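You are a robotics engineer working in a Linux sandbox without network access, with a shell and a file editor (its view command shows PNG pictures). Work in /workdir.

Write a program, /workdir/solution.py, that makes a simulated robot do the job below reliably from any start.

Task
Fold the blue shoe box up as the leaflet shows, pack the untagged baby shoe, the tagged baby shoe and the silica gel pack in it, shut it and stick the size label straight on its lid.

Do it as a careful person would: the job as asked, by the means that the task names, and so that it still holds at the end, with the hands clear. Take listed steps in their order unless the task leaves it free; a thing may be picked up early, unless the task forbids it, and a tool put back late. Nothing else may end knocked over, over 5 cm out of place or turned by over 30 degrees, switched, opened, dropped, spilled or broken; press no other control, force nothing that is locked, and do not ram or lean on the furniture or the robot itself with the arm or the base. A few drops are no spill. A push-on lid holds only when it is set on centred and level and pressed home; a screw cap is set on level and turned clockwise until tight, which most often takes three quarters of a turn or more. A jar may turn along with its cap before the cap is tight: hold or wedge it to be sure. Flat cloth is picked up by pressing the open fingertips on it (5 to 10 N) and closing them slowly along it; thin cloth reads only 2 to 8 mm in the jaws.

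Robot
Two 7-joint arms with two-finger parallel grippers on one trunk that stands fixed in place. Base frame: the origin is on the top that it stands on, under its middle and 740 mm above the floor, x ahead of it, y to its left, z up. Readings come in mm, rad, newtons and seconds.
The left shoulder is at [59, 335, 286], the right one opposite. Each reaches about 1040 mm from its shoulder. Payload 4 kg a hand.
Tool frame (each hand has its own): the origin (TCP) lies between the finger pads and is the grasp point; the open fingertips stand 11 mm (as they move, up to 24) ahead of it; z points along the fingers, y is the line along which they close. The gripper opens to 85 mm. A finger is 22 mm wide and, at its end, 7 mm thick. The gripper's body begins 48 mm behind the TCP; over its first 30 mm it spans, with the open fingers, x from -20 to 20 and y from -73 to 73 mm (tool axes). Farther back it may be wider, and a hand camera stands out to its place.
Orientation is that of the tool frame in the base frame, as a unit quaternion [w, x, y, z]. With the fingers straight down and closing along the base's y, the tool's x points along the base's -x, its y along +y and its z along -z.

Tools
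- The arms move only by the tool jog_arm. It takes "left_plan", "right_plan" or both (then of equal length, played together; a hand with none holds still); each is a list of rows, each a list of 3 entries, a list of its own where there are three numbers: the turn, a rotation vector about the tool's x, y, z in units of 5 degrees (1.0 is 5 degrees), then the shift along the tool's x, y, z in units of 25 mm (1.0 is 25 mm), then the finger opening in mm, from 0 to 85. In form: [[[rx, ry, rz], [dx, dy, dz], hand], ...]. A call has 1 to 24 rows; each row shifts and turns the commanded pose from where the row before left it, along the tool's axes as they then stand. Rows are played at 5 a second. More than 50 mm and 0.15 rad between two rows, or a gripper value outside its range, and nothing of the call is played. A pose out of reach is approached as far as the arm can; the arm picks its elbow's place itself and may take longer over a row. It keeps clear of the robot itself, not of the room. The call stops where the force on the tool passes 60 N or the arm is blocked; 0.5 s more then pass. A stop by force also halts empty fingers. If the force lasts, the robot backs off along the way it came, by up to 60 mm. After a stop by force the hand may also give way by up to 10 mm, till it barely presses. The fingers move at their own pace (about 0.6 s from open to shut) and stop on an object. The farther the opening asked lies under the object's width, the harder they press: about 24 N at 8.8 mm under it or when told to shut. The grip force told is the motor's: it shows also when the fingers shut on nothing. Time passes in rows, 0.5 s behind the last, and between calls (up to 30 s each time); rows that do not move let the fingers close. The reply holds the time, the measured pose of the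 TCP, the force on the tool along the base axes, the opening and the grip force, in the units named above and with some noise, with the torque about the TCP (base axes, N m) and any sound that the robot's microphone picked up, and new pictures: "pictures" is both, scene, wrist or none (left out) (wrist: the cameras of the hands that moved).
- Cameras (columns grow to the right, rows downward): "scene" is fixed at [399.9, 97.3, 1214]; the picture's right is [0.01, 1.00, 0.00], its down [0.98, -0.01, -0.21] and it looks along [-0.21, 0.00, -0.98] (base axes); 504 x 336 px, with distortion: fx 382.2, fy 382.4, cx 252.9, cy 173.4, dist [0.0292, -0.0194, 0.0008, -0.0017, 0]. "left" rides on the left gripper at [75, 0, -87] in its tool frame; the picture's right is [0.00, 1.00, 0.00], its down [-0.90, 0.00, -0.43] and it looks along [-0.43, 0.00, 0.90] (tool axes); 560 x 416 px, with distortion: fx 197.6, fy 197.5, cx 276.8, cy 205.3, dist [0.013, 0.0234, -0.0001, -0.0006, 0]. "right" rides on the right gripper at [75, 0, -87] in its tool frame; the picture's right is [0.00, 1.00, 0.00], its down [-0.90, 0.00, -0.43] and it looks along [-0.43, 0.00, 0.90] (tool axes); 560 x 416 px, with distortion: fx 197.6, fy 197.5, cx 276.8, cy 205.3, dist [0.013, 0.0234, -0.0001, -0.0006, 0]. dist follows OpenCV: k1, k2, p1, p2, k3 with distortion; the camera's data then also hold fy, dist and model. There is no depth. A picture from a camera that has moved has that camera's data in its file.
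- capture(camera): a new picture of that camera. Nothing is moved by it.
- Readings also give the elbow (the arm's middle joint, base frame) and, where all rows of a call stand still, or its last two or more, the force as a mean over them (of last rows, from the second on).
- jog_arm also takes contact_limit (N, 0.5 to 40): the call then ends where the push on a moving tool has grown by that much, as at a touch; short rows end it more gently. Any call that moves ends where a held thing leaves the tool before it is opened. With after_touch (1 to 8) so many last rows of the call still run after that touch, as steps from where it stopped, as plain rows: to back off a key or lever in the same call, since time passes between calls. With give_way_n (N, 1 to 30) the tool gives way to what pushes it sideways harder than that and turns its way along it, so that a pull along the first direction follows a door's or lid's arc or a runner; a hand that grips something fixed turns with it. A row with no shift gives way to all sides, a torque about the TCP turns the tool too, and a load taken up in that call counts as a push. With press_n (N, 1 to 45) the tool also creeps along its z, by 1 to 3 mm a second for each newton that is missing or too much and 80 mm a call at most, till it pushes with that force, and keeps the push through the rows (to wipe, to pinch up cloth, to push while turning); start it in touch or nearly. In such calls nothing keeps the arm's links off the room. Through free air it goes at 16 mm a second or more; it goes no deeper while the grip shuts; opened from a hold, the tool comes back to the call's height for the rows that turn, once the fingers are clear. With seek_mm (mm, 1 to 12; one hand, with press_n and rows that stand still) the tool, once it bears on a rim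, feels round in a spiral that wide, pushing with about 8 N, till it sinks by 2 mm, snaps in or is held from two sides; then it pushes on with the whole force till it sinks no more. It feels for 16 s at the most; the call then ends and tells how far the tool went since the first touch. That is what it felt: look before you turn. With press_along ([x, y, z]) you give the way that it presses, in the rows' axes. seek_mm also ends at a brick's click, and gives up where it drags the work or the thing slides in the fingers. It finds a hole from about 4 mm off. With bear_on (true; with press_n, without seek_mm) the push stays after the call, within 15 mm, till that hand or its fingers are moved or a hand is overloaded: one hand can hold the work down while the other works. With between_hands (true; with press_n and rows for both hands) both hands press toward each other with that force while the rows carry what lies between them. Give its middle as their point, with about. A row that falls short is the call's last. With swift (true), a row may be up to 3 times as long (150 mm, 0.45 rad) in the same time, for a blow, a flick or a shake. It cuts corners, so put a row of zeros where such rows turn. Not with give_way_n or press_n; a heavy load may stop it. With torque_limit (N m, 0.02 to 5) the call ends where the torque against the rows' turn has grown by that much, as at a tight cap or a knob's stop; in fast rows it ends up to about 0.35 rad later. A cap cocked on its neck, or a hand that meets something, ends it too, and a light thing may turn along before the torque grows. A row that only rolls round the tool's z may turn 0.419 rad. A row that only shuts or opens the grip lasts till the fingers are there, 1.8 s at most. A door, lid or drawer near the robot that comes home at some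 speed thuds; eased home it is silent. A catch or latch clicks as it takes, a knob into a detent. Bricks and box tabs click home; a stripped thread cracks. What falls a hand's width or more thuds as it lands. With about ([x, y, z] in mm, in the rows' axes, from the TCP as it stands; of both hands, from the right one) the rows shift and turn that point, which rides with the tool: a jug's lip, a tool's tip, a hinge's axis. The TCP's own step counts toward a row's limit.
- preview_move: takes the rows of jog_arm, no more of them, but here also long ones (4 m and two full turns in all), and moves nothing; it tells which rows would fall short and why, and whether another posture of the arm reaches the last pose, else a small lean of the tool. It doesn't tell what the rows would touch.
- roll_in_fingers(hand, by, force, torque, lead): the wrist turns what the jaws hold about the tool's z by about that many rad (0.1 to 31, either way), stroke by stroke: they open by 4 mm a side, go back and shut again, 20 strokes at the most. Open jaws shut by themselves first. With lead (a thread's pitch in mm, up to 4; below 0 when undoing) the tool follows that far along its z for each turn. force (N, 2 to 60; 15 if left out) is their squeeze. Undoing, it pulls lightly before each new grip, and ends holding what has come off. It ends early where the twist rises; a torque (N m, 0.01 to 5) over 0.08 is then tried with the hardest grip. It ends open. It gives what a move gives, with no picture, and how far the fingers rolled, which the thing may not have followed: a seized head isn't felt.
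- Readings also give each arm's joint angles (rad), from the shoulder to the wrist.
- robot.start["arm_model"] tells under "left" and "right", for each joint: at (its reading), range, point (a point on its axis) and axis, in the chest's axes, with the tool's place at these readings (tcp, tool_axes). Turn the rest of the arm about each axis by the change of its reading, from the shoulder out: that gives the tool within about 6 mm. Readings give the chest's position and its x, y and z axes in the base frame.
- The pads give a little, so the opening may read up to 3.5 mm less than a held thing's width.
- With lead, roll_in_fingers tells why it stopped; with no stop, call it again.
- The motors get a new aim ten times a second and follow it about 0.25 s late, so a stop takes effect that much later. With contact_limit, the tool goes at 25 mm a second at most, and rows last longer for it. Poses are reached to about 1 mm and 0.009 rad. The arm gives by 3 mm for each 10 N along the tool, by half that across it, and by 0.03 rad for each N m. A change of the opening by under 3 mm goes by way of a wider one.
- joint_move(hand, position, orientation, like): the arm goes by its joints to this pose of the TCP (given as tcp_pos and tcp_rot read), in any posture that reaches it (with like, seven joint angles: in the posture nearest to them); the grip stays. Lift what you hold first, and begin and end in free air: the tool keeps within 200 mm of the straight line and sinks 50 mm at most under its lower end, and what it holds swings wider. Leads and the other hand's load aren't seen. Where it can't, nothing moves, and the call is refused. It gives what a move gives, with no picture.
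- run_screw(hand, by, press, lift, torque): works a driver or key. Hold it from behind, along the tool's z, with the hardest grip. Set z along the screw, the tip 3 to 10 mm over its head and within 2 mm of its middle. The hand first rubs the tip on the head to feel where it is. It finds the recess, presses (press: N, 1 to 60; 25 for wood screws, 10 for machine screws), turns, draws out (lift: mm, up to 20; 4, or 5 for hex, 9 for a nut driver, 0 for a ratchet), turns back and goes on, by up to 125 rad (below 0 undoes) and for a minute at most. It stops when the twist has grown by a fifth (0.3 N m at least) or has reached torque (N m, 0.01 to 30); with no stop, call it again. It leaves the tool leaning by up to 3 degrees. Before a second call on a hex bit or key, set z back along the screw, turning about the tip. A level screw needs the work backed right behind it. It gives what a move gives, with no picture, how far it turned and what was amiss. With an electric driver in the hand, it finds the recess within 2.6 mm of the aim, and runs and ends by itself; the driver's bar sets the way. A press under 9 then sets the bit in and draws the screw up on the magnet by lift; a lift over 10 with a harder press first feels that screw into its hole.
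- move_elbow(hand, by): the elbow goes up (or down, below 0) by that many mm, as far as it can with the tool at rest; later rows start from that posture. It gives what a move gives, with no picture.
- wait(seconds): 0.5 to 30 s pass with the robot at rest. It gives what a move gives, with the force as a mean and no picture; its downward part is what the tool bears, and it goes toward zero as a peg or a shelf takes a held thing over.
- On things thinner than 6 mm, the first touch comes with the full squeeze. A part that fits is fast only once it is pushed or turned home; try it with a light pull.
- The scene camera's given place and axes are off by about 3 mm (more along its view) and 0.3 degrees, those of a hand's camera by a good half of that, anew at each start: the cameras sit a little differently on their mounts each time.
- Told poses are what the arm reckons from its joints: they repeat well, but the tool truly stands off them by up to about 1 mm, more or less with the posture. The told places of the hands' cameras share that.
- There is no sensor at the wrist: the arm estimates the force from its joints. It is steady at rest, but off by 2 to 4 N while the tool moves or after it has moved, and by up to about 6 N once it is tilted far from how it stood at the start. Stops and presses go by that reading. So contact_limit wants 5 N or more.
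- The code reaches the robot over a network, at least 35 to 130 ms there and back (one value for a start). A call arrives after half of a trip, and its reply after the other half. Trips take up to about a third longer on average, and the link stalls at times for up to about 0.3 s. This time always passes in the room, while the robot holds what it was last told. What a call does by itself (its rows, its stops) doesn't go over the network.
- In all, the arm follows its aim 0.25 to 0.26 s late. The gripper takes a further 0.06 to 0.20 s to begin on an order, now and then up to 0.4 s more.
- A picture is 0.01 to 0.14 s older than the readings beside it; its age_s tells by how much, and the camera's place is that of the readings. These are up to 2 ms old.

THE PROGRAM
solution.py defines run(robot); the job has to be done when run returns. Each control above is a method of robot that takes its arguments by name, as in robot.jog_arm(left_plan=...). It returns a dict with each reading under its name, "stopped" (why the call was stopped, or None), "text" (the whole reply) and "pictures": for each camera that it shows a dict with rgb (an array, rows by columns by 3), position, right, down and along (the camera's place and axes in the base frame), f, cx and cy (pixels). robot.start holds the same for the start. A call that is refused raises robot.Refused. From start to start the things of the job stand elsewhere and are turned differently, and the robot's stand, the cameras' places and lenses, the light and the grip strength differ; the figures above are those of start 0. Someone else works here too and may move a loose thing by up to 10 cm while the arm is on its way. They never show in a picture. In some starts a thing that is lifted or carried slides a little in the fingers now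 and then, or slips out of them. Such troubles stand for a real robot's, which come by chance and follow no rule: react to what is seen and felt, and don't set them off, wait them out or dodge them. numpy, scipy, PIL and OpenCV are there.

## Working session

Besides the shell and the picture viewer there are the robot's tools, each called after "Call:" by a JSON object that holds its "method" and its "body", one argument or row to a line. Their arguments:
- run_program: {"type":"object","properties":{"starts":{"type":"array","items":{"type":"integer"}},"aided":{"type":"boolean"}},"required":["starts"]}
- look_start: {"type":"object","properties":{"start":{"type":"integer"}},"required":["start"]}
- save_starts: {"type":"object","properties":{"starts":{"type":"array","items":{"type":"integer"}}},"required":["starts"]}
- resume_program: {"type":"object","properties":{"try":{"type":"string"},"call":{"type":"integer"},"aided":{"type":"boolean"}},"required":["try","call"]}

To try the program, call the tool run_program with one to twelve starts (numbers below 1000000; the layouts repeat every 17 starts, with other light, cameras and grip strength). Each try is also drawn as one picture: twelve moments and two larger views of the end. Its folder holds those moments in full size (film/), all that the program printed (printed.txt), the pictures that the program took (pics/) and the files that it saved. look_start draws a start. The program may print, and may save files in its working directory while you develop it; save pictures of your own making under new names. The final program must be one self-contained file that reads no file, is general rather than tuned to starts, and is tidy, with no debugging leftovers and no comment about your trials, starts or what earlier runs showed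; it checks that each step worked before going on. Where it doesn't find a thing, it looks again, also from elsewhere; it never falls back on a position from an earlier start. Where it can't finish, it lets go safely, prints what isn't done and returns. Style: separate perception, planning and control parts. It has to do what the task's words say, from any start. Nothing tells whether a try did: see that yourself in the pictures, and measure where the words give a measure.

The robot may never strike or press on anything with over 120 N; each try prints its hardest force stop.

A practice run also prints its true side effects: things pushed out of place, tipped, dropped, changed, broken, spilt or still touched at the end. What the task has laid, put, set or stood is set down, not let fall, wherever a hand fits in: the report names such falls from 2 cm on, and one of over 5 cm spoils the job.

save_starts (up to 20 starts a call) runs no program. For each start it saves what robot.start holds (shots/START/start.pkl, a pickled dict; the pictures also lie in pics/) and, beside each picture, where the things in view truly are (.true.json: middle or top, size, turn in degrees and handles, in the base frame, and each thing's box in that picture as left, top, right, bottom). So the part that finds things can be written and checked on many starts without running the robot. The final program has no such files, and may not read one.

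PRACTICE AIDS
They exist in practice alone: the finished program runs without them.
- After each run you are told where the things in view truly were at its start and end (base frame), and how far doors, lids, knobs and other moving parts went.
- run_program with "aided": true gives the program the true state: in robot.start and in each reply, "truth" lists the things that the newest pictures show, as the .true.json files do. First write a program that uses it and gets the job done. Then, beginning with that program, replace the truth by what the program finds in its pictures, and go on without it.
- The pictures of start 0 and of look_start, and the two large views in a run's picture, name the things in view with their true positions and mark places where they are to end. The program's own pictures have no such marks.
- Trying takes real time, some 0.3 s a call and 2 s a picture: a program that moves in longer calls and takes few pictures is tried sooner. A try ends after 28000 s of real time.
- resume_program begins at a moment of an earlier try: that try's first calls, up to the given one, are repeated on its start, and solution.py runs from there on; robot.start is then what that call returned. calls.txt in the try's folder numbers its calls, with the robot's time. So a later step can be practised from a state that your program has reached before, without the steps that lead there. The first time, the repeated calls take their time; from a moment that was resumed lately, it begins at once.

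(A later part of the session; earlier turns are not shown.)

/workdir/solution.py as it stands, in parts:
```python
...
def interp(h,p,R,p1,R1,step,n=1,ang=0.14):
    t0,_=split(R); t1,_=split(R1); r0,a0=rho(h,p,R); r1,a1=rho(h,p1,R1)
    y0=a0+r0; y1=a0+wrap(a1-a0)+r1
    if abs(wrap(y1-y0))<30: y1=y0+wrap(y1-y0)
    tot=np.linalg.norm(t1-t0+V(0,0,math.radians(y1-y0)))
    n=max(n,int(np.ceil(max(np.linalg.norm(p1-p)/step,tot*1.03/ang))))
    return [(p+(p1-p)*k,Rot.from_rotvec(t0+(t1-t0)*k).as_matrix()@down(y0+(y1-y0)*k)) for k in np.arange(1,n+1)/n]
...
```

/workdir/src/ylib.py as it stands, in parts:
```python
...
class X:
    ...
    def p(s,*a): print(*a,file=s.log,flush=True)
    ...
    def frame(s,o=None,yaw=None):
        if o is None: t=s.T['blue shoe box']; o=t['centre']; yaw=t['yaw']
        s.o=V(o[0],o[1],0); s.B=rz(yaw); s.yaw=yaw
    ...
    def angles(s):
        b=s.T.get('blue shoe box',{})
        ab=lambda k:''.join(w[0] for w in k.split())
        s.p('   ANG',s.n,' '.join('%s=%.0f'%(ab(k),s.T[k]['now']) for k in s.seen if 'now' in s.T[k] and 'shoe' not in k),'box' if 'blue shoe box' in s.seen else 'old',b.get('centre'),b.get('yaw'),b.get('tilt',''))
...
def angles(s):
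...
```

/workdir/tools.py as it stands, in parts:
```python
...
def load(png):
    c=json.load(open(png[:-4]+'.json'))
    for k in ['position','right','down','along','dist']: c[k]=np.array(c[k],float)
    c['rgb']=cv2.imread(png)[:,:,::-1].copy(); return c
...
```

View /workdir/v/top0.png

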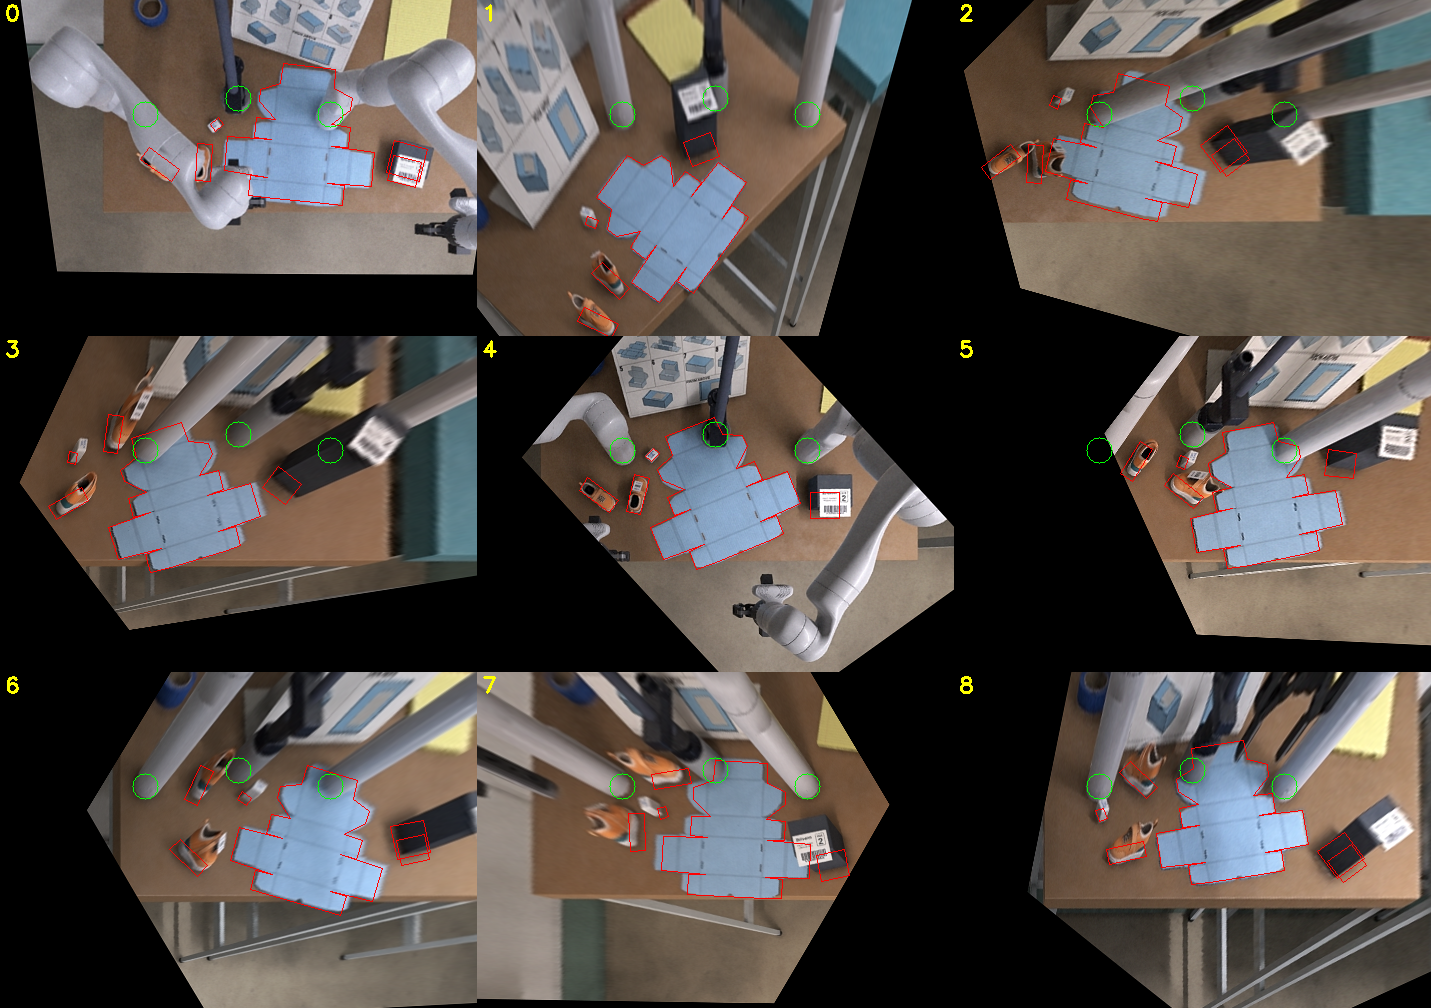

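View /workdir/v/top1.png

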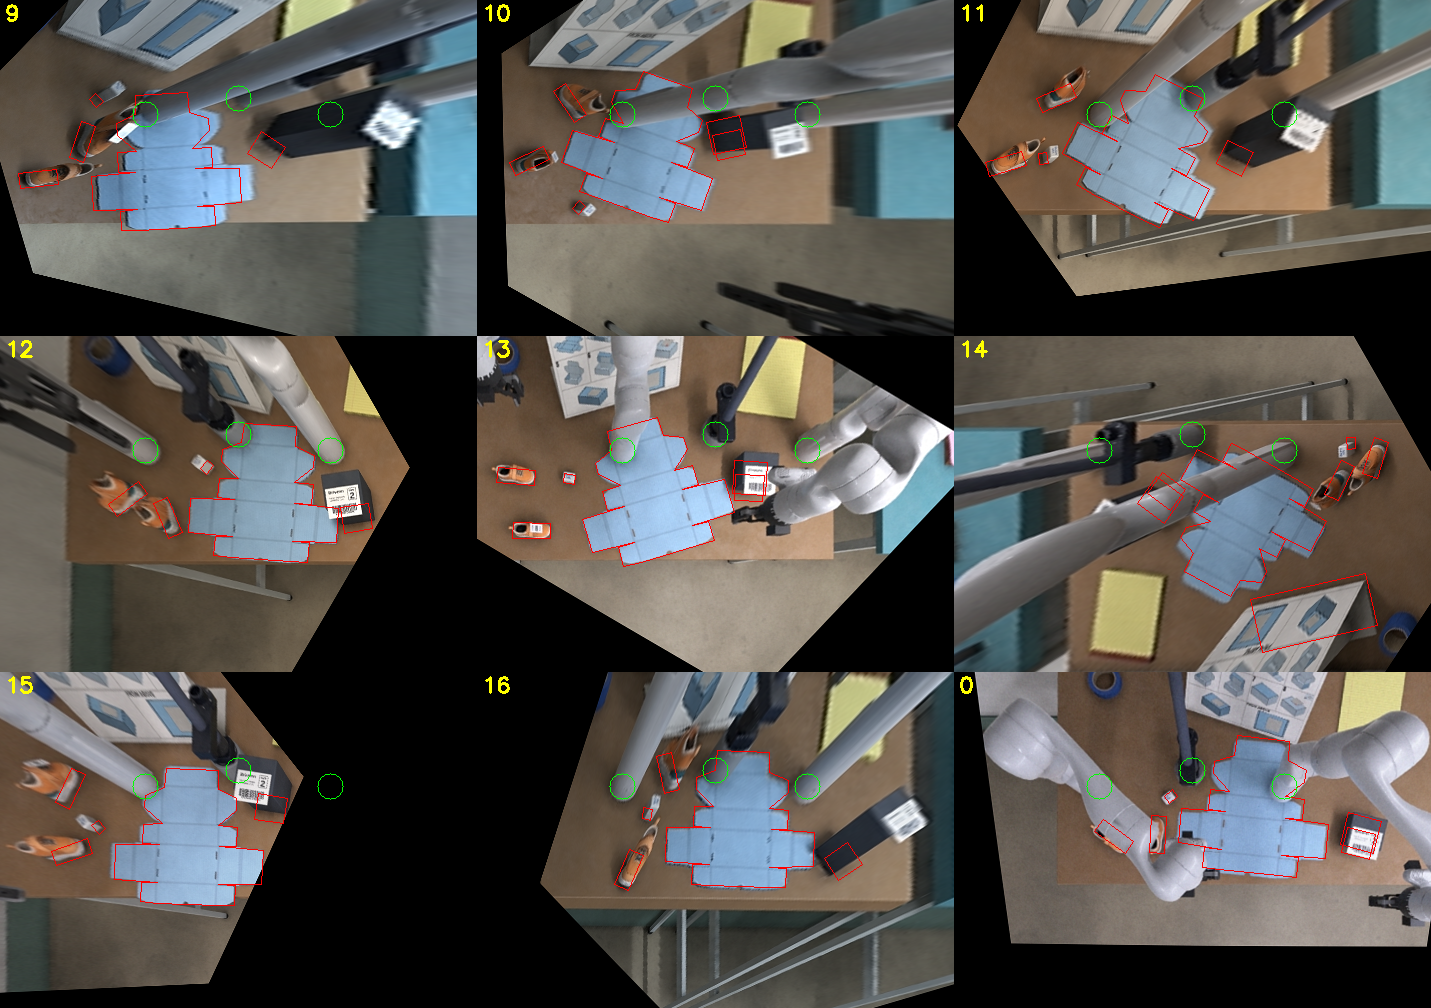

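```bash
cd /workdir; cat top.py lay.py; python lay.py
```

```text
import json,sys,numpy as np,cv2
from tools import *
def things(s):
    T={}
    for c in ['scene','left','right']:
        for t in json.load(open(f'shots/{s}/pics/000_{c}.true.json'))['things']: T[t['name']]=t
    return T
BL=np.array([(105,-141),(168,-139),(168,-69),(108,-67),(264,-61),(264,61),(108,67),(168,69),(168,139),(100,142),(164,200),(164,243),(97,271),(93,341)],float)
BL=np.vstack([BL,BL[::-1]*[-1,1]])
def top(s,sc=0.28):
    xr=(-850,850); yr=(-850,350)   # horizontal: y, vertical: -x
    im=None
    for cn in ['left','right','scene']:
        c=load(f'shots/{s}/pics/000_{cn}.png')
        r=rectify(c,(0,0,0),(0,1,0),(-1,0,0),xr,yr,sc)
        if cn!='scene': continue
        im=r
    im=im.copy()
    P=lambda p:(int((p[1]-xr[0])*sc),int((yr[1]+p[0])*sc))
    for n,t in things(s).items():
        if 'moves' in t or 'inside' in n: continue
        c=np.array(t.get('centre',t.get('top'))[:2]); a=np.radians(t['yaw']); R=np.array([[np.cos(a),-np.sin(a)],[np.sin(a),np.cos(a)]])
        q=BL if n=='blue shoe box' else np.array([(1,1),(1,-1),(-1,-1),(-1,1)])*np.array(t['size'][:2])/2
        cv2.polylines(im,[np.array([P(c+R@k) for k in q])],True,(255,0,0),1)
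    for p in [(60,330),(60,-330),(0,0)]: cv2.circle(im,P(p),int(48*sc),(0,255,0),1)
    cv2.putText(im,str(s),(5,20),0,0.7,(255,255,0),2)
    return im
if __name__=='__main__':
    for k,ss in enumerate([range(0,9),range(9,18)]):
        ims=[top(s%17) for s in ss]
        save('top%d'%k,np.vstack([np.hstack(ims[i:i+3]) for i in range(0,9,3)]))
import json,pickle,numpy as np
for s in range(17):
    T={}
    for c in ['scene','left','right']:
        for t in json.load(open(f'shots/{s}/pics/000_{c}.true.json'))['things']: T[t['name']]=t
    d=pickle.load(open(f'shots/{s}/start.pkl','rb'))
    print('==',s,'L',d['left_tcp_pos'],d['left_tcp_rot'],'R',d['right_tcp_pos'],d['right_tcp_rot'],'chest',d['chest position'], 'bases',d['arm_model']['left']['point'][0],d['arm_model']['right']['point'][0])
    for n,t in T.items():
        if 'moves' not in t: print('   ',n,t.get('centre',t.get('top')),t['size'],t['yaw'])
== 0 L [439.7, 546.6, 338.4] [0.0, 0.0, 1.0, 0.0] R [375.0, 30.4, 344.2] [0.0, 0.0, 1.0, -0.001] chest [0.1, -0.1, 285.8] bases [60.0, 330.0, -128.3] [60.0, -330.0, -128.3]
    blue shoe box [227.0, 219.0, 2.0] [216.0, 133.0, 3.0] 84.0
    untagged baby shoe [237.0, -278.0, 31.0] [54.0, 135.0, 62.0] -35.0
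    blue shoe box inside [223.0, 219.0, 3.0] [172.0, 106.0] 84.0
    tagged baby shoe [230.0, -121.0, 31.0] [54.0, 135.0, 62.0] 86.0
    silica gel pack [94.0, -75.0, 13.0] [40.0, 30.0, 25.0] 128.0
    size label [261.0, 594.0, 75.0] [102.0, 92.0, 0.0] 76.0
    label feeder [225.0, 603.0, 38.0] [120.0, 118.0, 75.0] 76.0
== 1 L [543.2, 8.4, 305.4] [0.0, 0.0, 1.0, 0.0] R [455.2, -431.9, 344.3] [0.001, -0.001, 1.0, -0.001] chest [0.2, -0.1, 285.8] bases [60.0, 330.0, -128.3] [60.0, -330.0, -128.3]
    blue shoe box [480.0, -92.0, 2.0] [216.0, 133.0, 3.0] 144.0
    untagged baby shoe [803.0, -417.0, 31.0] [54.0, 135.0, 62.0] -26.0
    blue shoe box inside [478.0, -95.0, 3.0] [172.0, 106.0] 144.0
    tagged baby shoe [653.0, -372.0, 31.0] [54.0, 135.0, 62.0] 136.0
    silica gel pack [444.0, -440.0, 13.0] [40.0, 30.0, 25.0] -110.0
    size label [184.0, -48.0, 75.0] [102.0, 92.0, 0.0] 110.0
== 2 L [372.6, -53.6, 338.6] [0.0, 0.0, 1.0, -0.001] R [169.2, -662.7, 319.0] [0.001, 0.0, 1.0, -0.001] chest [0.0, 0.0, 285.9] bases [60.0, 330.0, -128.3] [60.0, -330.0, -128.3]
    blue shoe box [267.0, -253.0, 2.0] [216.0, 133.0, 3.0] 76.0
    untagged baby shoe [228.0, -683.0, 31.0] [54.0, 135.0, 62.0] -142.0
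    blue shoe box inside [263.0, -252.0, 3.0] [172.0, 106.0] 76.0
    tagged baby shoe [235.0, -560.0, 31.0] [54.0, 135.0, 62.0] 87.0
    silica gel pack [16.0, -487.0, 13.0] [40.0, 30.0, 25.0] -23.0
    size label [212.0, 137.0, 75.0] [102.0, 92.0, 0.0] 127.0
    label feeder [182.0, 115.0, 38.0] [120.0, 118.0, 75.0] 127.0
== 3 L [372.0, -53.5, 278.9] [0.0, 0.001, 1.0, 0.0] R [167.7, -662.7, 337.7] [0.0, 0.0, 1.0, 0.0] chest [0.2, -0.1, 286.0] bases [60.0, 330.0, -128.3] [60.0, -330.0, -128.3]
    blue shoe box [314.0, -191.0, 2.0] [216.0, 133.0, 3.0] 107.0
    untagged baby shoe [249.0, -605.0, 31.0] [54.0, 135.0, 62.0] 30.0
    blue shoe box inside [310.0, -193.0, 3.0] [172.0, 106.0] 107.0
    tagged baby shoe [0.0, -446.0, 31.0] [54.0, 135.0, 62.0] -98.0
    silica gel pack [86.0, -591.0, 13.0] [40.0, 30.0, 25.0] -9.0
    size label [185.0, 157.0, 75.0] [102.0, 92.0, 0.0] 53.0
== 4 L [573.5, 85.7, 264.5] [0.0, 0.0, 1.0, 0.0] R [432.1, -329.7, 282.9] [0.0, 0.001, 1.0, 0.0] chest [0.1, 0.1, 285.9] bases [60.0, 330.0, -128.3] [60.0, -330.0, -128.3]
    blue shoe box [291.0, 38.0, 2.0] [216.0, 133.0, 3.0] 112.0
    untagged baby shoe [218.0, -415.0, 31.0] [54.0, 135.0, 62.0] -36.0
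    blue shoe box inside [287.0, 37.0, 3.0] [172.0, 106.0] 112.0
    tagged baby shoe [217.0, -276.0, 31.0] [54.0, 135.0, 62.0] 77.0
    silica gel pack [75.0, -224.0, 13.0] [40.0, 30.0, 25.0] 137.0
    size label [256.0, 393.0, 75.0] [102.0, 92.0, 0.0] 90.0
== 5 L [477.5, 506.7, 339.3] [0.001, 0.0, 1.0, -0.002] R [374.9, 35.5, 332.8] [0.001, 0.0, 1.0, 0.0] chest [0.1, 0.1, 285.8] bases [60.0, 330.0, -128.3] [60.0, -330.0, -128.3]
    blue shoe box [313.0, 265.0, 2.0] [216.0, 133.0, 3.0] 101.0
    untagged baby shoe [97.0, -198.0, 31.0] [54.0, 135.0, 62.0] 58.0
    blue shoe box inside [309.0, 264.0, 3.0] [172.0, 106.0] 101.0
    tagged baby shoe [204.0, -29.0, 31.0] [54.0, 135.0, 62.0] 141.0
    silica gel pack [101.0, -33.0, 13.0] [40.0, 30.0, 25.0] -21.0
    size label [108.0, 531.0, 75.0] [102.0, 92.0, 0.0] 83.0
== 6 L [460.0, 562.3, 275.6] [0.0, 0.0, 1.0, 0.0] R [372.9, 52.7, 271.3] [0.0, 0.0, 1.0, 0.0] chest [-0.1, 0.1, 285.9] bases [60.0, 330.0, -128.3] [60.0, -330.0, -128.3]
    blue shoe box [338.0, 244.0, 2.0] [216.0, 133.0, 3.0] 74.0
    untagged baby shoe [55.0, -139.0, 31.0] [54.0, 135.0, 62.0] 65.0
    blue shoe box inside [334.0, 245.0, 3.0] [172.0, 106.0] 74.0
    tagged baby shoe [313.0, -176.0, 31.0] [54.0, 135.0, 62.0] -44.0
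    silica gel pack [102.0, 23.0, 13.0] [40.0, 30.0, 25.0] 57.0
    size label [286.0, 624.0, 75.0] [102.0, 92.0, 0.0] 101.0
    label feeder [249.0, 616.0, 38.0] [120.0, 118.0, 75.0] 101.0
== 7 L [475.4, 263.8, 340.5] [0.002, -0.001, 1.0, 0.002] R [427.0, -169.6, 260.4] [0.0, 0.0, 1.0, 0.0] chest [-0.2, 0.0, 285.8] bases [60.0, 330.0, -128.3] [60.0, -330.0, -128.3]
    blue shoe box [313.0, 76.0, 2.0] [216.0, 133.0, 3.0] 87.0
    untagged baby shoe [32.0, -156.0, 31.0] [54.0, 135.0, 62.0] 10.0
    blue shoe box inside [309.0, 76.0, 3.0] [172.0, 106.0] 87.0
    tagged baby shoe [222.0, -278.0, 31.0] [54.0, 135.0, 62.0] 92.0
    silica gel pack [152.0, -185.0, 13.0] [40.0, 30.0, 25.0] 16.0
    size label [341.0, 421.0, 75.0] [102.0, 92.0, 0.0] 102.0
== 8 L [475.0, 360.8, 263.8] [0.001, 0.001, 1.0, 0.0] R [449.7, -96.2, 240.9] [0.0, 0.001, 1.0, 0.0] chest [0.3, -0.0, 285.8] bases [60.0, 330.0, -128.3] [60.0, -330.0, -128.3]
    blue shoe box [247.0, 144.0, 2.0] [216.0, 133.0, 3.0] 99.0
    untagged baby shoe [296.0, -234.0, 31.0] [54.0, 135.0, 62.0] -168.0
    blue shoe box inside [243.0, 144.0, 3.0] [172.0, 106.0] 99.0
    tagged baby shoe [36.0, -191.0, 31.0] [54.0, 135.0, 62.0] 136.0
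    silica gel pack [160.0, -324.0, 13.0] [40.0, 30.0, 25.0] -162.0
    size label [335.0, 554.0, 75.0] [102.0, 92.0, 0.0] 126.0
    label feeder [305.0, 532.0, 38.0] [120.0, 118.0, 75.0] 126.0
== 9 L [536.5, -86.0, 277.5] [0.0, 0.0, 1.0, 0.0] R [66.3, -680.2, 318.7] [0.0, 0.0, 1.0, 0.0] chest [-0.1, -0.0, 285.8] bases [60.0, 330.0, -128.3] [60.0, -330.0, -128.3]
    blue shoe box [326.0, -256.0, 2.0] [216.0, 133.0, 3.0] 93.0
    untagged baby shoe [289.0, -712.0, 31.0] [54.0, 135.0, 62.0] -173.0
    blue shoe box inside [322.0, -256.0, 3.0] [172.0, 106.0] 93.0
    tagged baby shoe [157.0, -555.0, 31.0] [54.0, 135.0, 62.0] -108.0
    silica gel pack [9.0, -506.0, 13.0] [40.0, 30.0, 25.0] 41.0
    size label [186.0, 102.0, 75.0] [102.0, 92.0, 0.0] 57.0
== 10 L [376.0, -7.7, 259.3] [0.0, 0.001, 1.0, 0.0] R [444.6, -629.8, 297.9] [0.0, 0.0, 1.0, 0.0] chest [0.0, -0.1, 285.8] bases [60.0, 330.0, -128.3] [60.0, -330.0, -128.3]
    blue shoe box [258.0, -279.0, 2.0] [216.0, 133.0, 3.0] 71.0
    untagged baby shoe [18.0, -518.0, 31.0] [54.0, 135.0, 62.0] 124.0
    blue shoe box inside [254.0, -277.0, 3.0] [172.0, 106.0] 71.0
    tagged baby shoe [225.0, -663.0, 31.0] [54.0, 135.0, 62.0] 25.0
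    silica gel pack [392.0, -486.0, 13.0] [40.0, 30.0, 25.0] 136.0
    size label [167.0, 49.0, 75.0] [102.0, 92.0, 0.0] 102.0
    label feeder [131.0, 41.0, 38.0] [120.0, 118.0, 75.0] 102.0
== 11 L [576.7, -49.4, 274.0] [0.0, 0.0, 1.0, 0.0] R [374.2, -518.6, 336.8] [0.0, -0.001, 1.0, 0.0] chest [0.0, -0.1, 285.9] bases [60.0, 330.0, -128.3] [60.0, -330.0, -128.3]
    blue shoe box [263.0, -201.0, 2.0] [216.0, 133.0, 3.0] 63.0
    untagged baby shoe [236.0, -665.0, 31.0] [54.0, 135.0, 62.0] -163.0
    blue shoe box inside [260.0, -199.0, 3.0] [172.0, 106.0] 63.0
    tagged baby shoe [0.0, -484.0, 31.0] [54.0, 135.0, 62.0] 23.0
    silica gel pack [215.0, -531.0, 13.0] [40.0, 30.0, 25.0] 6.0
    size label [215.0, 152.0, 75.0] [102.0, 92.0, 0.0] 64.0
== 12 L [414.9, 197.6, 323.3] [0.001, 0.001, 1.0, 0.0] R [431.3, -159.7, 307.9] [0.0, 0.0, 1.0, 0.0] chest [-0.0, -0.1, 285.8] bases [60.0, 330.0, -128.3] [60.0, -330.0, -128.3]
    blue shoe box [308.0, 91.0, 2.0] [216.0, 133.0, 3.0] 86.0
    untagged baby shoe [233.0, -392.0, 31.0] [54.0, 135.0, 62.0] -143.0
    blue shoe box inside [304.0, 91.0, 3.0] [172.0, 106.0] 86.0
    tagged baby shoe [299.0, -250.0, 31.0] [54.0, 135.0, 62.0] 113.0
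    silica gel pack [119.0, -111.0, 13.0] [40.0, 30.0, 25.0] 140.0
    size label [301.0, 424.0, 75.0] [102.0, 92.0, 0.0] 99.0
== 13 L [375.1, -31.2, 334.4] [0.0, 0.001, 1.0, 0.0] R [61.7, -676.5, 310.6] [0.0, 0.0, 1.0, 0.0] chest [-0.1, -0.0, 285.7] bases [60.0, 330.0, -128.3] [60.0, -330.0, -128.3]
    blue shoe box [293.0, -202.0, 2.0] [216.0, 133.0, 3.0] 106.0
    untagged baby shoe [151.0, -710.0, 31.0] [54.0, 135.0, 62.0] -5.0
    blue shoe box inside [289.0, -203.0, 3.0] [172.0, 106.0] 106.0
    tagged baby shoe [346.0, -654.0, 31.0] [54.0, 135.0, 62.0] -1.0
    silica gel pack [161.0, -519.0, 13.0] [40.0, 30.0, 25.0] 80.0
    size label [193.0, 122.0, 75.0] [102.0, 92.0, 0.0] 87.0
    label feeder [156.0, 125.0, 38.0] [120.0, 118.0, 75.0] 87.0
== 14 L [446.0, 595.3, 279.7] [0.0, 0.0, 1.0, 0.001] R [375.8, 2.7, 306.7] [0.0, 0.0, 1.0, 0.0] chest [-0.1, 0.1, 285.7] bases [60.0, 330.0, -128.3] [60.0, -330.0, -128.3]
    blue shoe box [238.0, 221.0, 2.0] [216.0, 133.0, 3.0] -119.0
    untagged baby shoe [86.0, 656.0, 31.0] [54.0, 135.0, 62.0] 72.0
    blue shoe box inside [242.0, 219.0, 3.0] [172.0, 106.0] -119.0
    tagged baby shoe [166.0, 528.0, 31.0] [54.0, 135.0, 62.0] -116.0
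    silica gel pack [33.0, 569.0, 13.0] [40.0, 30.0, 25.0] -177.0
    size label [206.0, -90.0, 75.0] [102.0, 92.0, 0.0] -126.0
    leaflet [638.0, 436.0, 133.0] [420.0, 193.0, 265.0] -77.0
    label feeder [236.0, -112.0, 38.0] [120.0, 118.0, 75.0] -126.0
== 15 L [536.8, -83.0, 314.4] [0.001, 0.0, 1.0, -0.001] R [492.3, -593.4, 241.3] [0.0, 0.001, 1.0, -0.001] chest [-0.1, 0.0, 285.7] bases [60.0, 330.0, -128.3] [60.0, -330.0, -128.3]
    blue shoe box [338.0, -176.0, 2.0] [216.0, 133.0, 3.0] 88.0
    untagged baby shoe [293.0, -594.0, 31.0] [54.0, 135.0, 62.0] 19.0
    blue shoe box inside [334.0, -176.0, 3.0] [172.0, 106.0] 88.0
    tagged baby shoe [67.0, -599.0, 31.0] [54.0, 135.0, 62.0] 65.0
    silica gel pack [204.0, -498.0, 13.0] [40.0, 30.0, 25.0] -139.0
    size label [139.0, 118.0, 75.0] [102.0, 92.0, 0.0] 81.0
== 16 L [434.6, 151.7, 309.1] [0.002, 0.0, 1.0, -0.002] R [501.9, -208.3, 273.2] [0.0, 0.0, 1.0, 0.0] chest [-0.1, 0.1, 285.6] bases [60.0, 330.0, -128.3] [60.0, -330.0, -128.3]
    blue shoe box [276.0, 90.0, 2.0] [216.0, 133.0, 3.0] 88.0
    untagged baby shoe [356.0, -306.0, 31.0] [54.0, 135.0, 62.0] -113.0
    blue shoe box inside [272.0, 90.0, 3.0] [172.0, 106.0] 88.0
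    tagged baby shoe [11.0, -168.0, 31.0] [54.0, 135.0, 62.0] 103.0
    silica gel pack [157.0, -242.0, 13.0] [40.0, 30.0, 25.0] 171.0
    size label [327.0, 458.0, 75.0] [102.0, 92.0, 0.0] 124.0
```

```bash
mkdir -p /workdir/p; cd /workdir; cat > p/a_geometry.py <<'EOF'
"""Fold the shoe box, pack two baby shoes and a silica gel pack in it, shut it and label it.

Parts: geometry and models, perception, planning, control, and the job itself.
Lengths are in mm, angles in degrees, forces in N.

The box's frame has its origin in the middle of the floor panel; u runs along the box, v toward the
lid. A side of the box is +1 or -1, the sign of u.
"""
import itertools
import math
import re
from typing import NamedTuple

import cv2
import numpy as np
from scipy import ndimage
from scipy.spatial.transform import Rotation

# ======================================================================================
# Geometry and models
# ======================================================================================

HANDS = ('left', 'right')
SHOULDER = {'left': np.array([59., 335., 286.]), 'right': np.array([59., -335., 286.])}
UPPER_ARM, FOREARM, WRIST_TO_TCP = 420.8, 314.4, 309.5
FRONT, BACK = -90, 90                      # azimuths in the box's frame


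class Trouble(Exception):
    """A step did not work."""


class Slipped(Trouble):
    """A carried thing has left the fingers."""


def vec(*values):
    return np.array(values, float)


def sin(angle):
    return math.sin(math.radians(angle))


def cos(angle):
    return math.cos(math.radians(angle))


def wrap(angle):
    return (angle + 180) % 360 - 180


def norm(vectors):
    return np.linalg.norm(vectors, axis=-1)


def other(hand):
    return 'left' if hand == 'right' else 'right'


def outward(side):
    """The azimuth that points away from the box on this side."""
    return 90 - 90 * side


def spin(angle):
    return np.array([[cos(angle), -sin(angle), 0], [sin(angle), cos(angle), 0], [0, 0, 1]])


def lean(azimuth, angle):
    """The turn that tips the top of an upright thing toward the azimuth."""
    tip_over = np.array([[cos(angle), 0, sin(angle)], [0, 1, 0], [-sin(angle), 0, cos(angle)]])
    return spin(azimuth) @ tip_over @ spin(-azimuth)


def down(camera):
    """The tool's orientation with the fingers straight down and its camera toward this azimuth."""
    return spin(camera + 180) @ np.diag([-1., 1., -1.])


def fingertip(width):
    """How far the fingertips stand ahead of the TCP at this opening."""
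    return 11.2 + 0.963 * (math.sqrt(56.7 ** 2 - (width / 2 - 5.5) ** 2) - 43)


class Way(NamedTuple):
    """A waypoint: pose of the TCP and opening, reached in at least `rows` rows of at most `step` mm."""
    p: np.ndarray
    R: np.ndarray
    width: float
    step: float = 45
    rows: int = 1

    def opened(self, width, rows=3):
        return Way(self.p, self.R, width, self.step, rows)

    def drawn_back(self, distance, step=45):
        return Way(self.p - self.R[:, 2] * distance, self.R, self.width, step)

    def shifted(self, shift, step=45):
        return Way(self.p + np.asarray(shift, float), self.R, self.width, step)

    def paced(self, step):
        return self._replace(step=step)


def tcp_at(point, R, width, **pace):
    return Way(vec(*point), R, width, **pace)


def tips_at(point, R, width, finger=0, **pace):
    """Put the point between the fingertips, or on the pad of one finger (+1, -1: the tool's y)."""
    return Way(vec(*point) - R @ vec(0, finger * width / 2, fingertip(width)), R, width, **pace)


class Frame(NamedTuple):
    """Where a thing stands on the table."""
    x: float
    y: float
    yaw: float

    @property
    def origin(self):
        return vec(self.x, self.y, 0)

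    def place(self, points):
        return np.asarray(points, float) @ spin(self.yaw).T + self.origin

    def local(self, points):
        return (np.asarray(points, float) - self.origin) @ spin(self.yaw)

    def way(self, way):
        return way._replace(p=self.place(way.p), R=spin(self.yaw) @ way.R)

    def toward(self, goal, share):
        return Frame(self.x + (goal.x - self.x) * share, self.y + (goal.y - self.y) * share,
                     self.yaw + wrap(goal.yaw - self.yaw) * share)

    def distance(self, goal):
        """About how far the ends of the box move between the two."""
        return math.hypot(goal.x - self.x, goal.y - self.y) + 2.5 * abs(wrap(goal.yaw - self.yaw))


BASE = Frame(0, 0, 0)


def _box_panels():
    """name: (parent, a point on its crease, direction away from the crease, outline when flat)."""
    def band(near, far, half):
        return [(half, near), (half, far), (-half, far), (-half, near)]

    panels = {
        'floor': (None, None, None, band(-66.5, 66.5, 108)),
        'front': ('floor', (0, -66.5), FRONT, band(-66.5, -141, 105)),
        'back': ('floor', (0, 66.5), BACK, band(66.5, 142, 105)),
        'lid': ('back', (0, 142), BACK, band(142, 271, 97)),
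        'flap': ('lid', (0, 271), BACK, band(271, 341, 93)),
    }
    ear = [(105, 69), (168, 69), (168, 123), (143, 137), (105, 139)]
    for side in (1, -1):
        for name, parent, crease, outline in (
                ('front ear', 'front', 105, [(u, -v) for u, v in ear]),
                ('back ear', 'back', 105, ear),
                ('wing', 'lid', 97, [(97, 144), (130, 160), (145, 175), (164, 200), (164, 243), (97, 267)]),
                ('outer', 'floor', 108, [(108, -67.5), (183, -67.5), (183, 67.5), (108, 67.5)]),
                ('top', ('outer', side), 183, [(183, -65), (190, -65), (190, 65), (183, 65)]),
                ('inner', ('top', side), 190, [(190, -63.5), (264, -61), (264, 61), (190, 63.5)])):
            panels[name, side] = (parent, (crease * side, 0), outward(side), [(u * side, v) for u, v in outline])
    return panels


PANELS = _box_panels()
CARD = 3.


def panel_poses(folds):
    """Turn and shift of each panel from its flat place, for these crease angles."""
    poses = {'floor': (np.eye(3), np.zeros(3))}
    for name, (parent, crease, azimuth, _) in PANELS.items():
        if parent is not None:
            turn, crease = lean(azimuth, -folds.get(name, 0)), vec(*crease, CARD / 2)
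            R, shift = poses[parent]
            poses[name] = (R @ turn, R @ (crease - turn @ crease) + shift)
    return poses


def panel_outlines(folds, level=CARD / 2):
    """The outline of each panel in the box's frame, at this level within the card."""
    return {name: np.array([(u, v, level) for u, v in PANELS[name][3]]) @ R.T + shift
            for name, (R, shift) in panel_poses(folds).items()}


def side_folded(side):
    return {(name, side): 90 for name in ('front ear', 'back ear', 'outer', 'top', 'inner')}


WALLS_UP = {'front': 86, 'back': 85}
OPEN_BOX = {'front': 88, 'back': 85, **side_folded(1), **side_folded(-1)}
SHUT_BOX = {**OPEN_BOX, 'front': 89, 'back': 88, 'lid': 93, 'flap': 87, ('wing', 1): 89, ('wing', -1): 89}

UNTAGGED, TAGGED, GEL, LABEL = 'untagged shoe', 'tagged shoe', 'silica gel pack', 'size label'
SHOE_SIZE, GEL_SIZE, FEEDER_SIZE = (54, 135, 62), (40, 30, 25), (120, 118, 75)
LABEL_SIZE, LABEL_HEIGHT = (102, 92), 75
FEEDER_BEHIND = 40                          # the feeder's middle lies this far behind the label's


def hand_spheres(width):
    """Middles (tool frame) and radii of spheres that cover a hand and its wrist."""
    half, tip = width / 2, fingertip(width)
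    spheres = [(0, 0, -72, 28), (0, 0, -112, 42), (0, 0, -155, 47), (0, 0, -205, 47), (0, 0, -255, 47),
               (0, 0, -WRIST_TO_TCP, 55), (82, 0, -97, 27), (-40, 0, -102, 24)]
    for s in (1, -1):
        spheres += [(0, s * (half + 3), tip - 10, 11), (0, s * (half + 5), tip - 28, 12),
                    (0, s * (half + 16), tip - 48, 17), (0, s * (44 + half / 4), -62, 20), (58, s * 22, -155, 29)]
    spheres = np.array(spheres, float)
    return spheres[:, :3], spheres[:, 3]


def hand_cloud(ways):
    """The spheres of a hand at all these waypoints."""
    middles, radii = [], []
    for way in ways:
        middle, radius = hand_spheres(way.width)
        middles.append(middle @ way.R.T + way.p)
        radii.append(radius)
    return np.vstack(middles), np.concatenate(radii)


def arm_posture(hand, p, R):
    """Wrist distance from the shoulder, least bend of the wrist, and roll of the last joint.

    Works on stacks of poses. The roll is 0 where the camera faces the way the forearm points.
    """
    z = R[..., 2]
    wrist = p - WRIST_TO_TCP * z - SHOULDER[hand]
    distance = norm(wrist)
    along = wrist / distance[..., None]
    cone = np.arccos(np.clip((FOREARM ** 2 + distance ** 2 - UPPER_ARM ** 2) / (2 * FOREARM * distance), -1, 1))
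    bend = np.degrees(np.arccos(np.clip((along * z).sum(-1), -1, 1)) - cone)
    up = vec(0, 0, 1) - along * along[..., 2:]
    forearm = along * np.cos(cone)[..., None] - up / norm(up)[..., None] * np.sin(cone)[..., None]
    roll = np.degrees(np.arctan2((forearm * R[..., 1]).sum(-1), (forearm * R[..., 0]).sum(-1)))
    return distance, bend, roll


def reach_margin(hand, p, R):
    """Roughly how many mm the poses lie inside what the arm reaches."""
    distance, bend, _ = arm_posture(hand, p, R)
    return np.minimum(np.minimum(distance - 255, 712 - distance), 4 * (110 - bend))


def straight(start, goal):
    """Waypoints, one to a row, on the straight way between two."""
    turn = Rotation.from_matrix(start.R.T @ goal.R).as_rotvec()
    rows = max(goal.rows, math.ceil(norm(goal.p - start.p) / goal.step), math.ceil(norm(turn) / 0.14))
    return [Way(start.p + (goal.p - start.p) * share, start.R @ Rotation.from_rotvec(turn * share).as_matrix(),
                goal.width) for share in np.arange(1, rows + 1) / rows]


def in_rows(start, ways):
    rows = []
    for way in ways:
        rows += straight(rows[-1] if rows else start, way)
    return rows

EOF
cat > p/d_arms.py <<'EOF'

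# ======================================================================================
# Control
# ======================================================================================

class Arms:
    """Plays waypoints on the robot and keeps track of what each hand was last told."""

    def __init__(self, robot):
        self.robot = robot
        self.reading = robot.start
        self.clicks = 0
        self.told = {hand: self.measured(hand, min(85., self.width(hand))) for hand in HANDS}

    def measured(self, hand, width=None):
        w, x, y, z = self.reading[hand + '_tcp_rot']
        return Way(vec(*self.reading[hand + '_tcp_pos']), Rotation.from_quat([x, y, z, w]).as_matrix(),
                   self.told[hand].width if width is None else width)

    def width(self, hand):
        return self.reading[hand + '_width']

    def force(self, hand):
        return vec(*self.reading[hand + '_ft_force'])

    def lag(self, hand):
        """How far the hand is pushed off the place it was told."""
        return self.measured(hand).p - self.told[hand].p

    def roll(self, hand):
        """The last joint's angle, in the sense of arm_posture."""
        return math.degrees(self.reading[hand + '_joint angles'][6]) * (-1 if hand == 'left' else 1)

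    def wait(self, seconds):
        self._note(self.robot.wait(seconds=seconds))

    def picture(self, camera):
        return self.robot.capture(camera=camera)['pictures'][camera]

    def move(self, frame, plans, touch=None, carrying=False):
        """Move the hands through waypoints given in a frame. Tells whether a touch ended the move."""
        return self.play({hand: in_rows(self.told[hand], [frame.way(way) for way in ways])
                          for hand, ways in plans.items()}, touch, carrying)

    def play(self, paths, touch=None, carrying=False):
        """Play waypoints that lie one row apart; the shorter path waits at its end."""
        for _ in range(8):
            length = max(map(len, paths.values()))
            paths = {hand: path + path[-1:] * (length - len(path)) for hand, path in paths.items()}
            for first in range(0, length, 24):
                self._jog({hand: path[first:first + 24] for hand, path in paths.items()}, touch)
                if self.reading['stopped'] or 'out of reach' in self.reading['text']:
                    break
            else:
                return False
            text = self.reading['text']
            self._after_stop(paths)
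            let_go = re.search(r'stopped in row (\d+).*held thing left', text)
            if let_go and carrying:
                raise Slipped('the thing slipped out of the fingers')
            if 'out of reach' in text:
                raise Trouble('a pose was out of reach')
            if not let_go:
                if touch is None:
                    raise Trouble('a hand was blocked')
                return True
            row = first + max(0, int(let_go.group(1)) - 2)
            paths = {hand: straight(self.told[hand], path[row]) + path[row + 1:] for hand, path in paths.items()}
        raise Trouble('a move was stopped again and again')

    def swing(self, hand, goal):
        """Go to a pose in free air by the joints, in whatever posture reaches it."""
        x, y, z, w = Rotation.from_matrix(goal.R).as_quat()
        try:
            self._note(self.robot.joint_move(hand=hand, position=goal.p.tolist(), orientation=[w, x, y, z]))
        except self.robot.Refused as refusal:
            raise Trouble('no posture reaches a pose') from refusal
        self.told[hand] = self.measured(hand)

    def _note(self, reading):
        self.reading = reading
        self.clicks += reading['text'].count('click')

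    def _jog(self, paths, touch=None):
        call = {} if touch is None else {'contact_limit': touch}
        for hand, path in paths.items():
            rows = []
            for way in path:
                last = self.told[hand]
                turn = Rotation.from_matrix(last.R.T @ way.R).as_rotvec(degrees=True)
                rows.append([(turn / 5).tolist(), (last.R.T @ (way.p - last.p) / 25).tolist(), float(way.width)])
                self.told[hand] = way
            call[hand + '_plan'] = rows
        self._note(self.robot.jog_arm(**call))

    def _after_stop(self, moved):
        """A stop leaves both hands told to stay where they are; a hand that held on is told again."""
        stopped = self.reading['stopped']
        idle = {hand: self.told[hand] for hand in HANDS if hand not in moved}
        for hand in HANDS if stopped else moved:
            self.told[hand] = self.measured(hand)
        for hand, way in idle.items():
            if norm(way.p - self.told[hand].p) > 2.5:
                self._jog({hand: straight(self.told[hand], way.paced(8))[:24]})
                if self.reading['stopped']:
                    self.told = {each: self.measured(each) for each in HANDS}

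EOF
cat > /tmp/chk.py <<'EOF'
import pickle
exec(open('/workdir/p/a_geometry.py').read())
for s in (0,1,2,7,9,13,14):
    d=pickle.load(open(f'/workdir/shots/{s}/start.pkl','rb'))
    for h in HANDS:
        w,x,y,z=d[h+'_tcp_rot']; R=Rotation.from_quat([x,y,z,w]).as_matrix()
        print(s,h,np.round(arm_posture(h,vec(*d[h+'_tcp_pos']),R)),round(math.degrees(d[h+'_joint angles'][6])),round(math.degrees(d[h+'_joint angles'][5])))
print(np.round(lean(30,20)-Rotation.from_rotvec(math.radians(20)*vec(-sin(30),cos(30),0)).as_matrix(),5).any())
print(np.round(panel_outlines(SHUT_BOX)['flap']))
EOF
python /tmp/chk.py
```

```text
0 left [566.  83. 151.] -142 83
0 right [607.  87. 131.] 132 87
1 left [ 670.   91. -146.] 140 91
1 right [ 549.   82. -166.] -145 86
2 left [ 616.   87. -129.] 132 87
2 right [ 486.   76. -109.] -103 76
7 left [ 557.   82. -170.] 152 85
7 right [493.  67. 156.] 141 69
9 left [ 704.   96. -139.] 134 95
9 right [486.  76. -91.] -87 76
13 left [ 602.   85. -131.] 133 85
13 right [478.  74. -90.] -90 74
14 left [556.  74. 146.] -137 75
14 right [569.  79. 133.] 134 79
False
[[ 93. -60.  75.]
 [ 93. -62.   5.]
 [-93. -62.   5.]
 [-93. -60.  75.]]
```

```bash
cd /workdir; cat > p/c1_room.py <<'EOF'

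# ======================================================================================
# Planning: free space and routes
# ======================================================================================

class Solids:
    """Things to keep clear of."""

    def __init__(self, blocks=(), rods=(), clutter=None):
        self.blocks = list(blocks)          # (middle, axes, half sizes)
        self.rods = list(rods)              # (one end, other end, radius)
        self.clutter = clutter              # a TableMap, or None

    def __add__(self, more):
        return Solids(self.blocks + more.blocks, self.rods + more.rods, self.clutter or more.clutter)

    def distance(self, points):
        nearest = np.full(len(points), 1e3) if self.clutter is None else self.clutter.to_clutter(points)
        for middle, axes, half in self.blocks:
            beyond = np.abs((points - middle) @ axes) - half
            nearest = np.minimum(nearest, norm(np.maximum(beyond, 0)) + np.minimum(beyond.max(1), 0))
        for one, two, radius in self.rods:
            share = np.clip((points - one) @ (two - one) / max(1., (two - one) @ (two - one)), 0, 1)
            nearest = np.minimum(nearest, norm(points - one - share[:, None] * (two - one)) - radius)
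        return nearest

    def clearance(self, middles, radii=0.):
        return (self.distance(middles) - radii).min()


STAND = Solids([(vec(-19, 0, 99), np.eye(3), vec(81, 25, 9))],
               [(vec(60, 330, 0), vec(60, 330, 300), 48), (vec(60, -330, 0), vec(60, -330, 300), 48),
                (vec(0, 0, 0), vec(0, 0, 40), 50), (vec(0, 0, 100), vec(-125, 0, 600), 25)])
TABLE_TOP = Solids([(vec(0, 0, -500), np.eye(3), vec(3000, 3000, 500))])


def thing_solids(name, frame):
    if name == LABEL:
        blocks = [((0, FEEDER_BEHIND, 37.5), FEEDER_SIZE), ((0, 0, LABEL_HEIGHT), (*LABEL_SIZE, 4))]
    else:
        size = GEL_SIZE if name == GEL else SHOE_SIZE
        blocks = [((0, 0, size[2] / 2), size)]
    return Solids([(frame.place(middle), spin(frame.yaw), vec(*size) / 2) for middle, size in blocks])


def box_solids(frame, folds):
    blocks = []
    for name, (R, shift) in panel_poses(folds).items():
        low, high = np.min(PANELS[name][3], 0), np.max(PANELS[name][3], 0)
        blocks.append((frame.place(R @ vec(*(low + high) / 2, CARD / 2) + shift), spin(frame.yaw) @ R,
                       vec(*(high - low), CARD) / 2))
    return Solids(blocks)


def hand_solids(way):
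    return Solids(rods=[(middle, middle, radius) for middle, radius in zip(*hand_cloud([way]))])


def box_cloud(states):
    """Points on the box's outlines, for each of these sets of crease angles."""
    points = [outline + (np.roll(outline, -1, 0) - outline) * share for folds in states
              for outline in panel_outlines(folds).values() for share in np.arange(8) / 8]
    return thinned(np.vstack(points))[0]


def thinned(points, radii=None):
    """Keep one point in each small cell."""
    radii = np.zeros(len(points)) if radii is None else radii
    _, keep = np.unique(np.round(np.column_stack([points / 12, radii / 6])), axis=0, return_index=True)
    return points[keep], radii[keep]


def tilt_and_yaw(R):
    """An orientation as a turn about a level axis after a turn about the vertical."""
    axis = np.cross([0, 0, 1], -R[:, 2])
    tilt = axis / max(norm(axis), 1e-9) * math.atan2(norm(axis), -R[2, 2])
    camera = Rotation.from_rotvec(-tilt).apply(R[:, 0])
    return tilt, math.degrees(math.atan2(camera[1], camera[0]))


def swing_round(hand, start, goal, bulge, long_way):
    """Rows that take the wrist round the shoulder from one waypoint to another, turning the hand."""
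    (tilt0, yaw0), (tilt1, yaw1) = tilt_and_yaw(start.R), tilt_and_yaw(goal.R)
    turn = wrap(yaw1 - yaw0)
    turn -= math.copysign(360, turn) * long_way
    wrists = [way.p - WRIST_TO_TCP * way.R[:, 2] - SHOULDER[hand] for way in (start, goal)]
    radius = [norm(wrist[:2]) for wrist in wrists]
    heading = [math.degrees(math.atan2(wrist[1], wrist[0])) for wrist in wrists]

    def at(share):
        R = Rotation.from_rotvec(tilt0 + (tilt1 - tilt0) * share).as_matrix() @ down(yaw0 + turn * share)
        out = np.interp(share, [0, 1], radius) + bulge * sin(180 * share)
        p = SHOULDER[hand] + spin(np.interp(share, [0, 1], heading))[:, 0] * out + WRIST_TO_TCP * R[:, 2]
        return Way(vec(p[0], p[1], start.p[2] + (goal.p[2] - start.p[2]) * share), R, goal.width)

    probe = [at(share) for share in np.linspace(0, 1, 17)]
    effort = np.cumsum([0] + [max(norm(b.p - a.p) / 42, Rotation.from_matrix(a.R.T @ b.R).magnitude() / 0.135, 1e-6)
                              for a, b in zip(probe, probe[1:])])
    shares = np.interp(np.linspace(0, effort[-1], math.ceil(effort[-1]) + 1), effort, np.linspace(0, 1, 17))
    return in_rows(start, [at(share).paced(49) for share in shares[1:]])


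def route(hand, start, roll, goal, solids, load=None):
    """The shortest of some ways from start to goal that is in reach and clear of the solids.

    `load` holds the middles (tool frame) and radii of spheres round a carried thing.
    """
    def clearance(ways):
        middles, radii = hand_cloud(ways)
        if load is not None:
            middles = np.vstack([middles] + [load[0] @ way.R.T + way.p for way in ways])
            radii = np.concatenate([radii] + [load[1]] * len(ways))
        return solids.clearance(middles, radii)

    def reach(ways):
        p, R = np.array([way.p for way in ways]), np.array([way.R for way in ways])
        rolls = np.unwrap(np.append(roll, arm_posture(hand, p, R)[2]), period=360)
        return reach_margin(hand, p, R).min(), np.abs(rolls[1:]).max()

    room = min(30, clearance([start]) - 3, clearance([goal]) - 3)
    slack = min(0, reach([start, goal])[0])
    best = (math.inf, None)
    for height, bulge in itertools.product((0, 160, 230, 300, 360), (0, 110, 220)):
        if 0 < height <= min(start.p[2], goal.p[2]):
            continue
        one, two = (way.shifted((0, 0, max(0, height - way.p[2]))) for way in (start, goal))
        for long_way in (False, True):
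            path = in_rows(start, [one] * (height > start.p[2])) + swing_round(hand, one, two, bulge, long_way)
            path += in_rows(two, [goal] * (height > goal.p[2]))
            margin, most_roll = reach(path)
            cost = len(path) + 2 * max(0, slack - margin) + 2 * max(0, most_roll - 170)
            if cost < best[0]:
                cost += 3 * max(0, room - clearance(path))
                best = min(best, (cost, path), key=lambda entry: entry[0])
            if most_roll < 170:
                break
    return best[1]

EOF
cat > p/x_survey.py <<'EOF'
import json
def run(robot):
    A=Arms(robot); T={}; log=open('log.txt','w')
    def note(r):
        for t in r.get('truth') or []: T[t['name']]=t
    note(robot.start)
    def fr(n): t=T[n]; return Frame(t['centre'][0],t['centre'][1],t['yaw'])
    def go(goals):
        A.play({h:route(h,A.told[h],A.roll(h),g,STAND+TABLE_TOP+hand_solids(A.told[other(h)]) if len(goals)==1 else STAND+TABLE_TOP) for h,g in goals.items()})
    def cap(h,tag):
        r=robot.capture(camera=h); note(r); print(tag,h,A.width(h),A.reading['time_s'],file=log,flush=True)
    park={h:tcp_at((300,330*s,420),down(0),85) for h,s in zip(HANDS,(1,-1))}
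    go(park)
    for h in HANDS: cap(h,'over')
    B=fr('blue shoe box'); k=1 if sin(B.yaw)>0 else -1
    try:
        go({h:tcp_at((B.x+110,B.y+170*s,240),down(70*s),85) for h,s in zip(HANDS,(1,-1))})
        for h in HANDS: cap(h,'blank')
    except Trouble as e: print('blank',e,file=log)
    park={h:tcp_at((330,560*s,330),down(40*s),85) for h,s in zip(HANDS,(1,-1))}
    go(park)
    for n in ('untagged baby shoe','tagged baby shoe','silica gel pack','size label'):
        if n not in T: print('missing',n,file=log); continue
        F=fr(n); c=[]
        for h in HANDS:
            for az in range(0,360,45):
                for l in (0,15,30):
                    for cam in range(0,360,90):
                        R=lean(az,l)@down(cam); w=tips_at((0,0,75 if 'label' in n else 30),R,50).drawn_back(120); w=F.way(w)
                        m=min(reach_margin(h,w.p,w.R),STAND.clearance(*hand_cloud([w]))-20)
                        c.append((l+3*max(0,15-m)+abs(arm_posture(h,w.p,w.R)[2])/10+(5 if (h=='left')!=('label' in n) else 0),h,w))
        _,h,w=min(c,key=lambda e:e[0])
        try:
            if norm(A.told[other(h)].p-park[other(h)].p)>5: go({other(h):park[other(h)]})
            go({h:w}); cap(h,n)
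        except Trouble as e: print(n,e,A.reading['text'][-300:],file=log)
    json.dump(T,open('truth.json','w'))
EOF
cat p/a_geometry.py p/c1_room.py p/d_arms.py p/x_survey.py > solution.py; cat > /tmp/chk.py <<'EOF'
import sys,time; sys.path.insert(0,'/workdir')
from solution import *
s=tcp_at((375,30,344),down(180),85); g=tcp_at((300,-330,420),down(0),85)
t=time.time(); p=route('right',s,131,g,STAND+TABLE_TOP+box_solids(Frame(325,60,90),OPEN_BOX)); print(len(p),time.time()-t)
print([round(float(arm_posture('right',w.p,w.R)[2])) for w in p])
EOF
python /tmp/chk.py
```

```text
Traceback (most recent call last):
  File "/tmp/chk.py", line 4, in <module>
    t=time.time(); p=route('right',s,131,g,STAND+TABLE_TOP+box_solids(Frame(325,60,90),OPEN_BOX)); print(len(p),time.time()-t)
                     ~~~~~^^^^^^^^^^^^^^^^^^^^^^^^^^^^^^^^^^^^^^^^^^^^^^^^^^^^^^^^^^^^^^^^^^^^^^^
  File "/workdir/solution.py", line 393, in route
    path = in_rows(start, [one] * (height > start.p[2])) + swing_round(hand, one, two, bulge, long_way)
                          ~~~~~~^~~~~~~~~~~~~~~~~~~~~~~
TypeError: can't multiply sequence by non-int of type 'numpy.bool'
```

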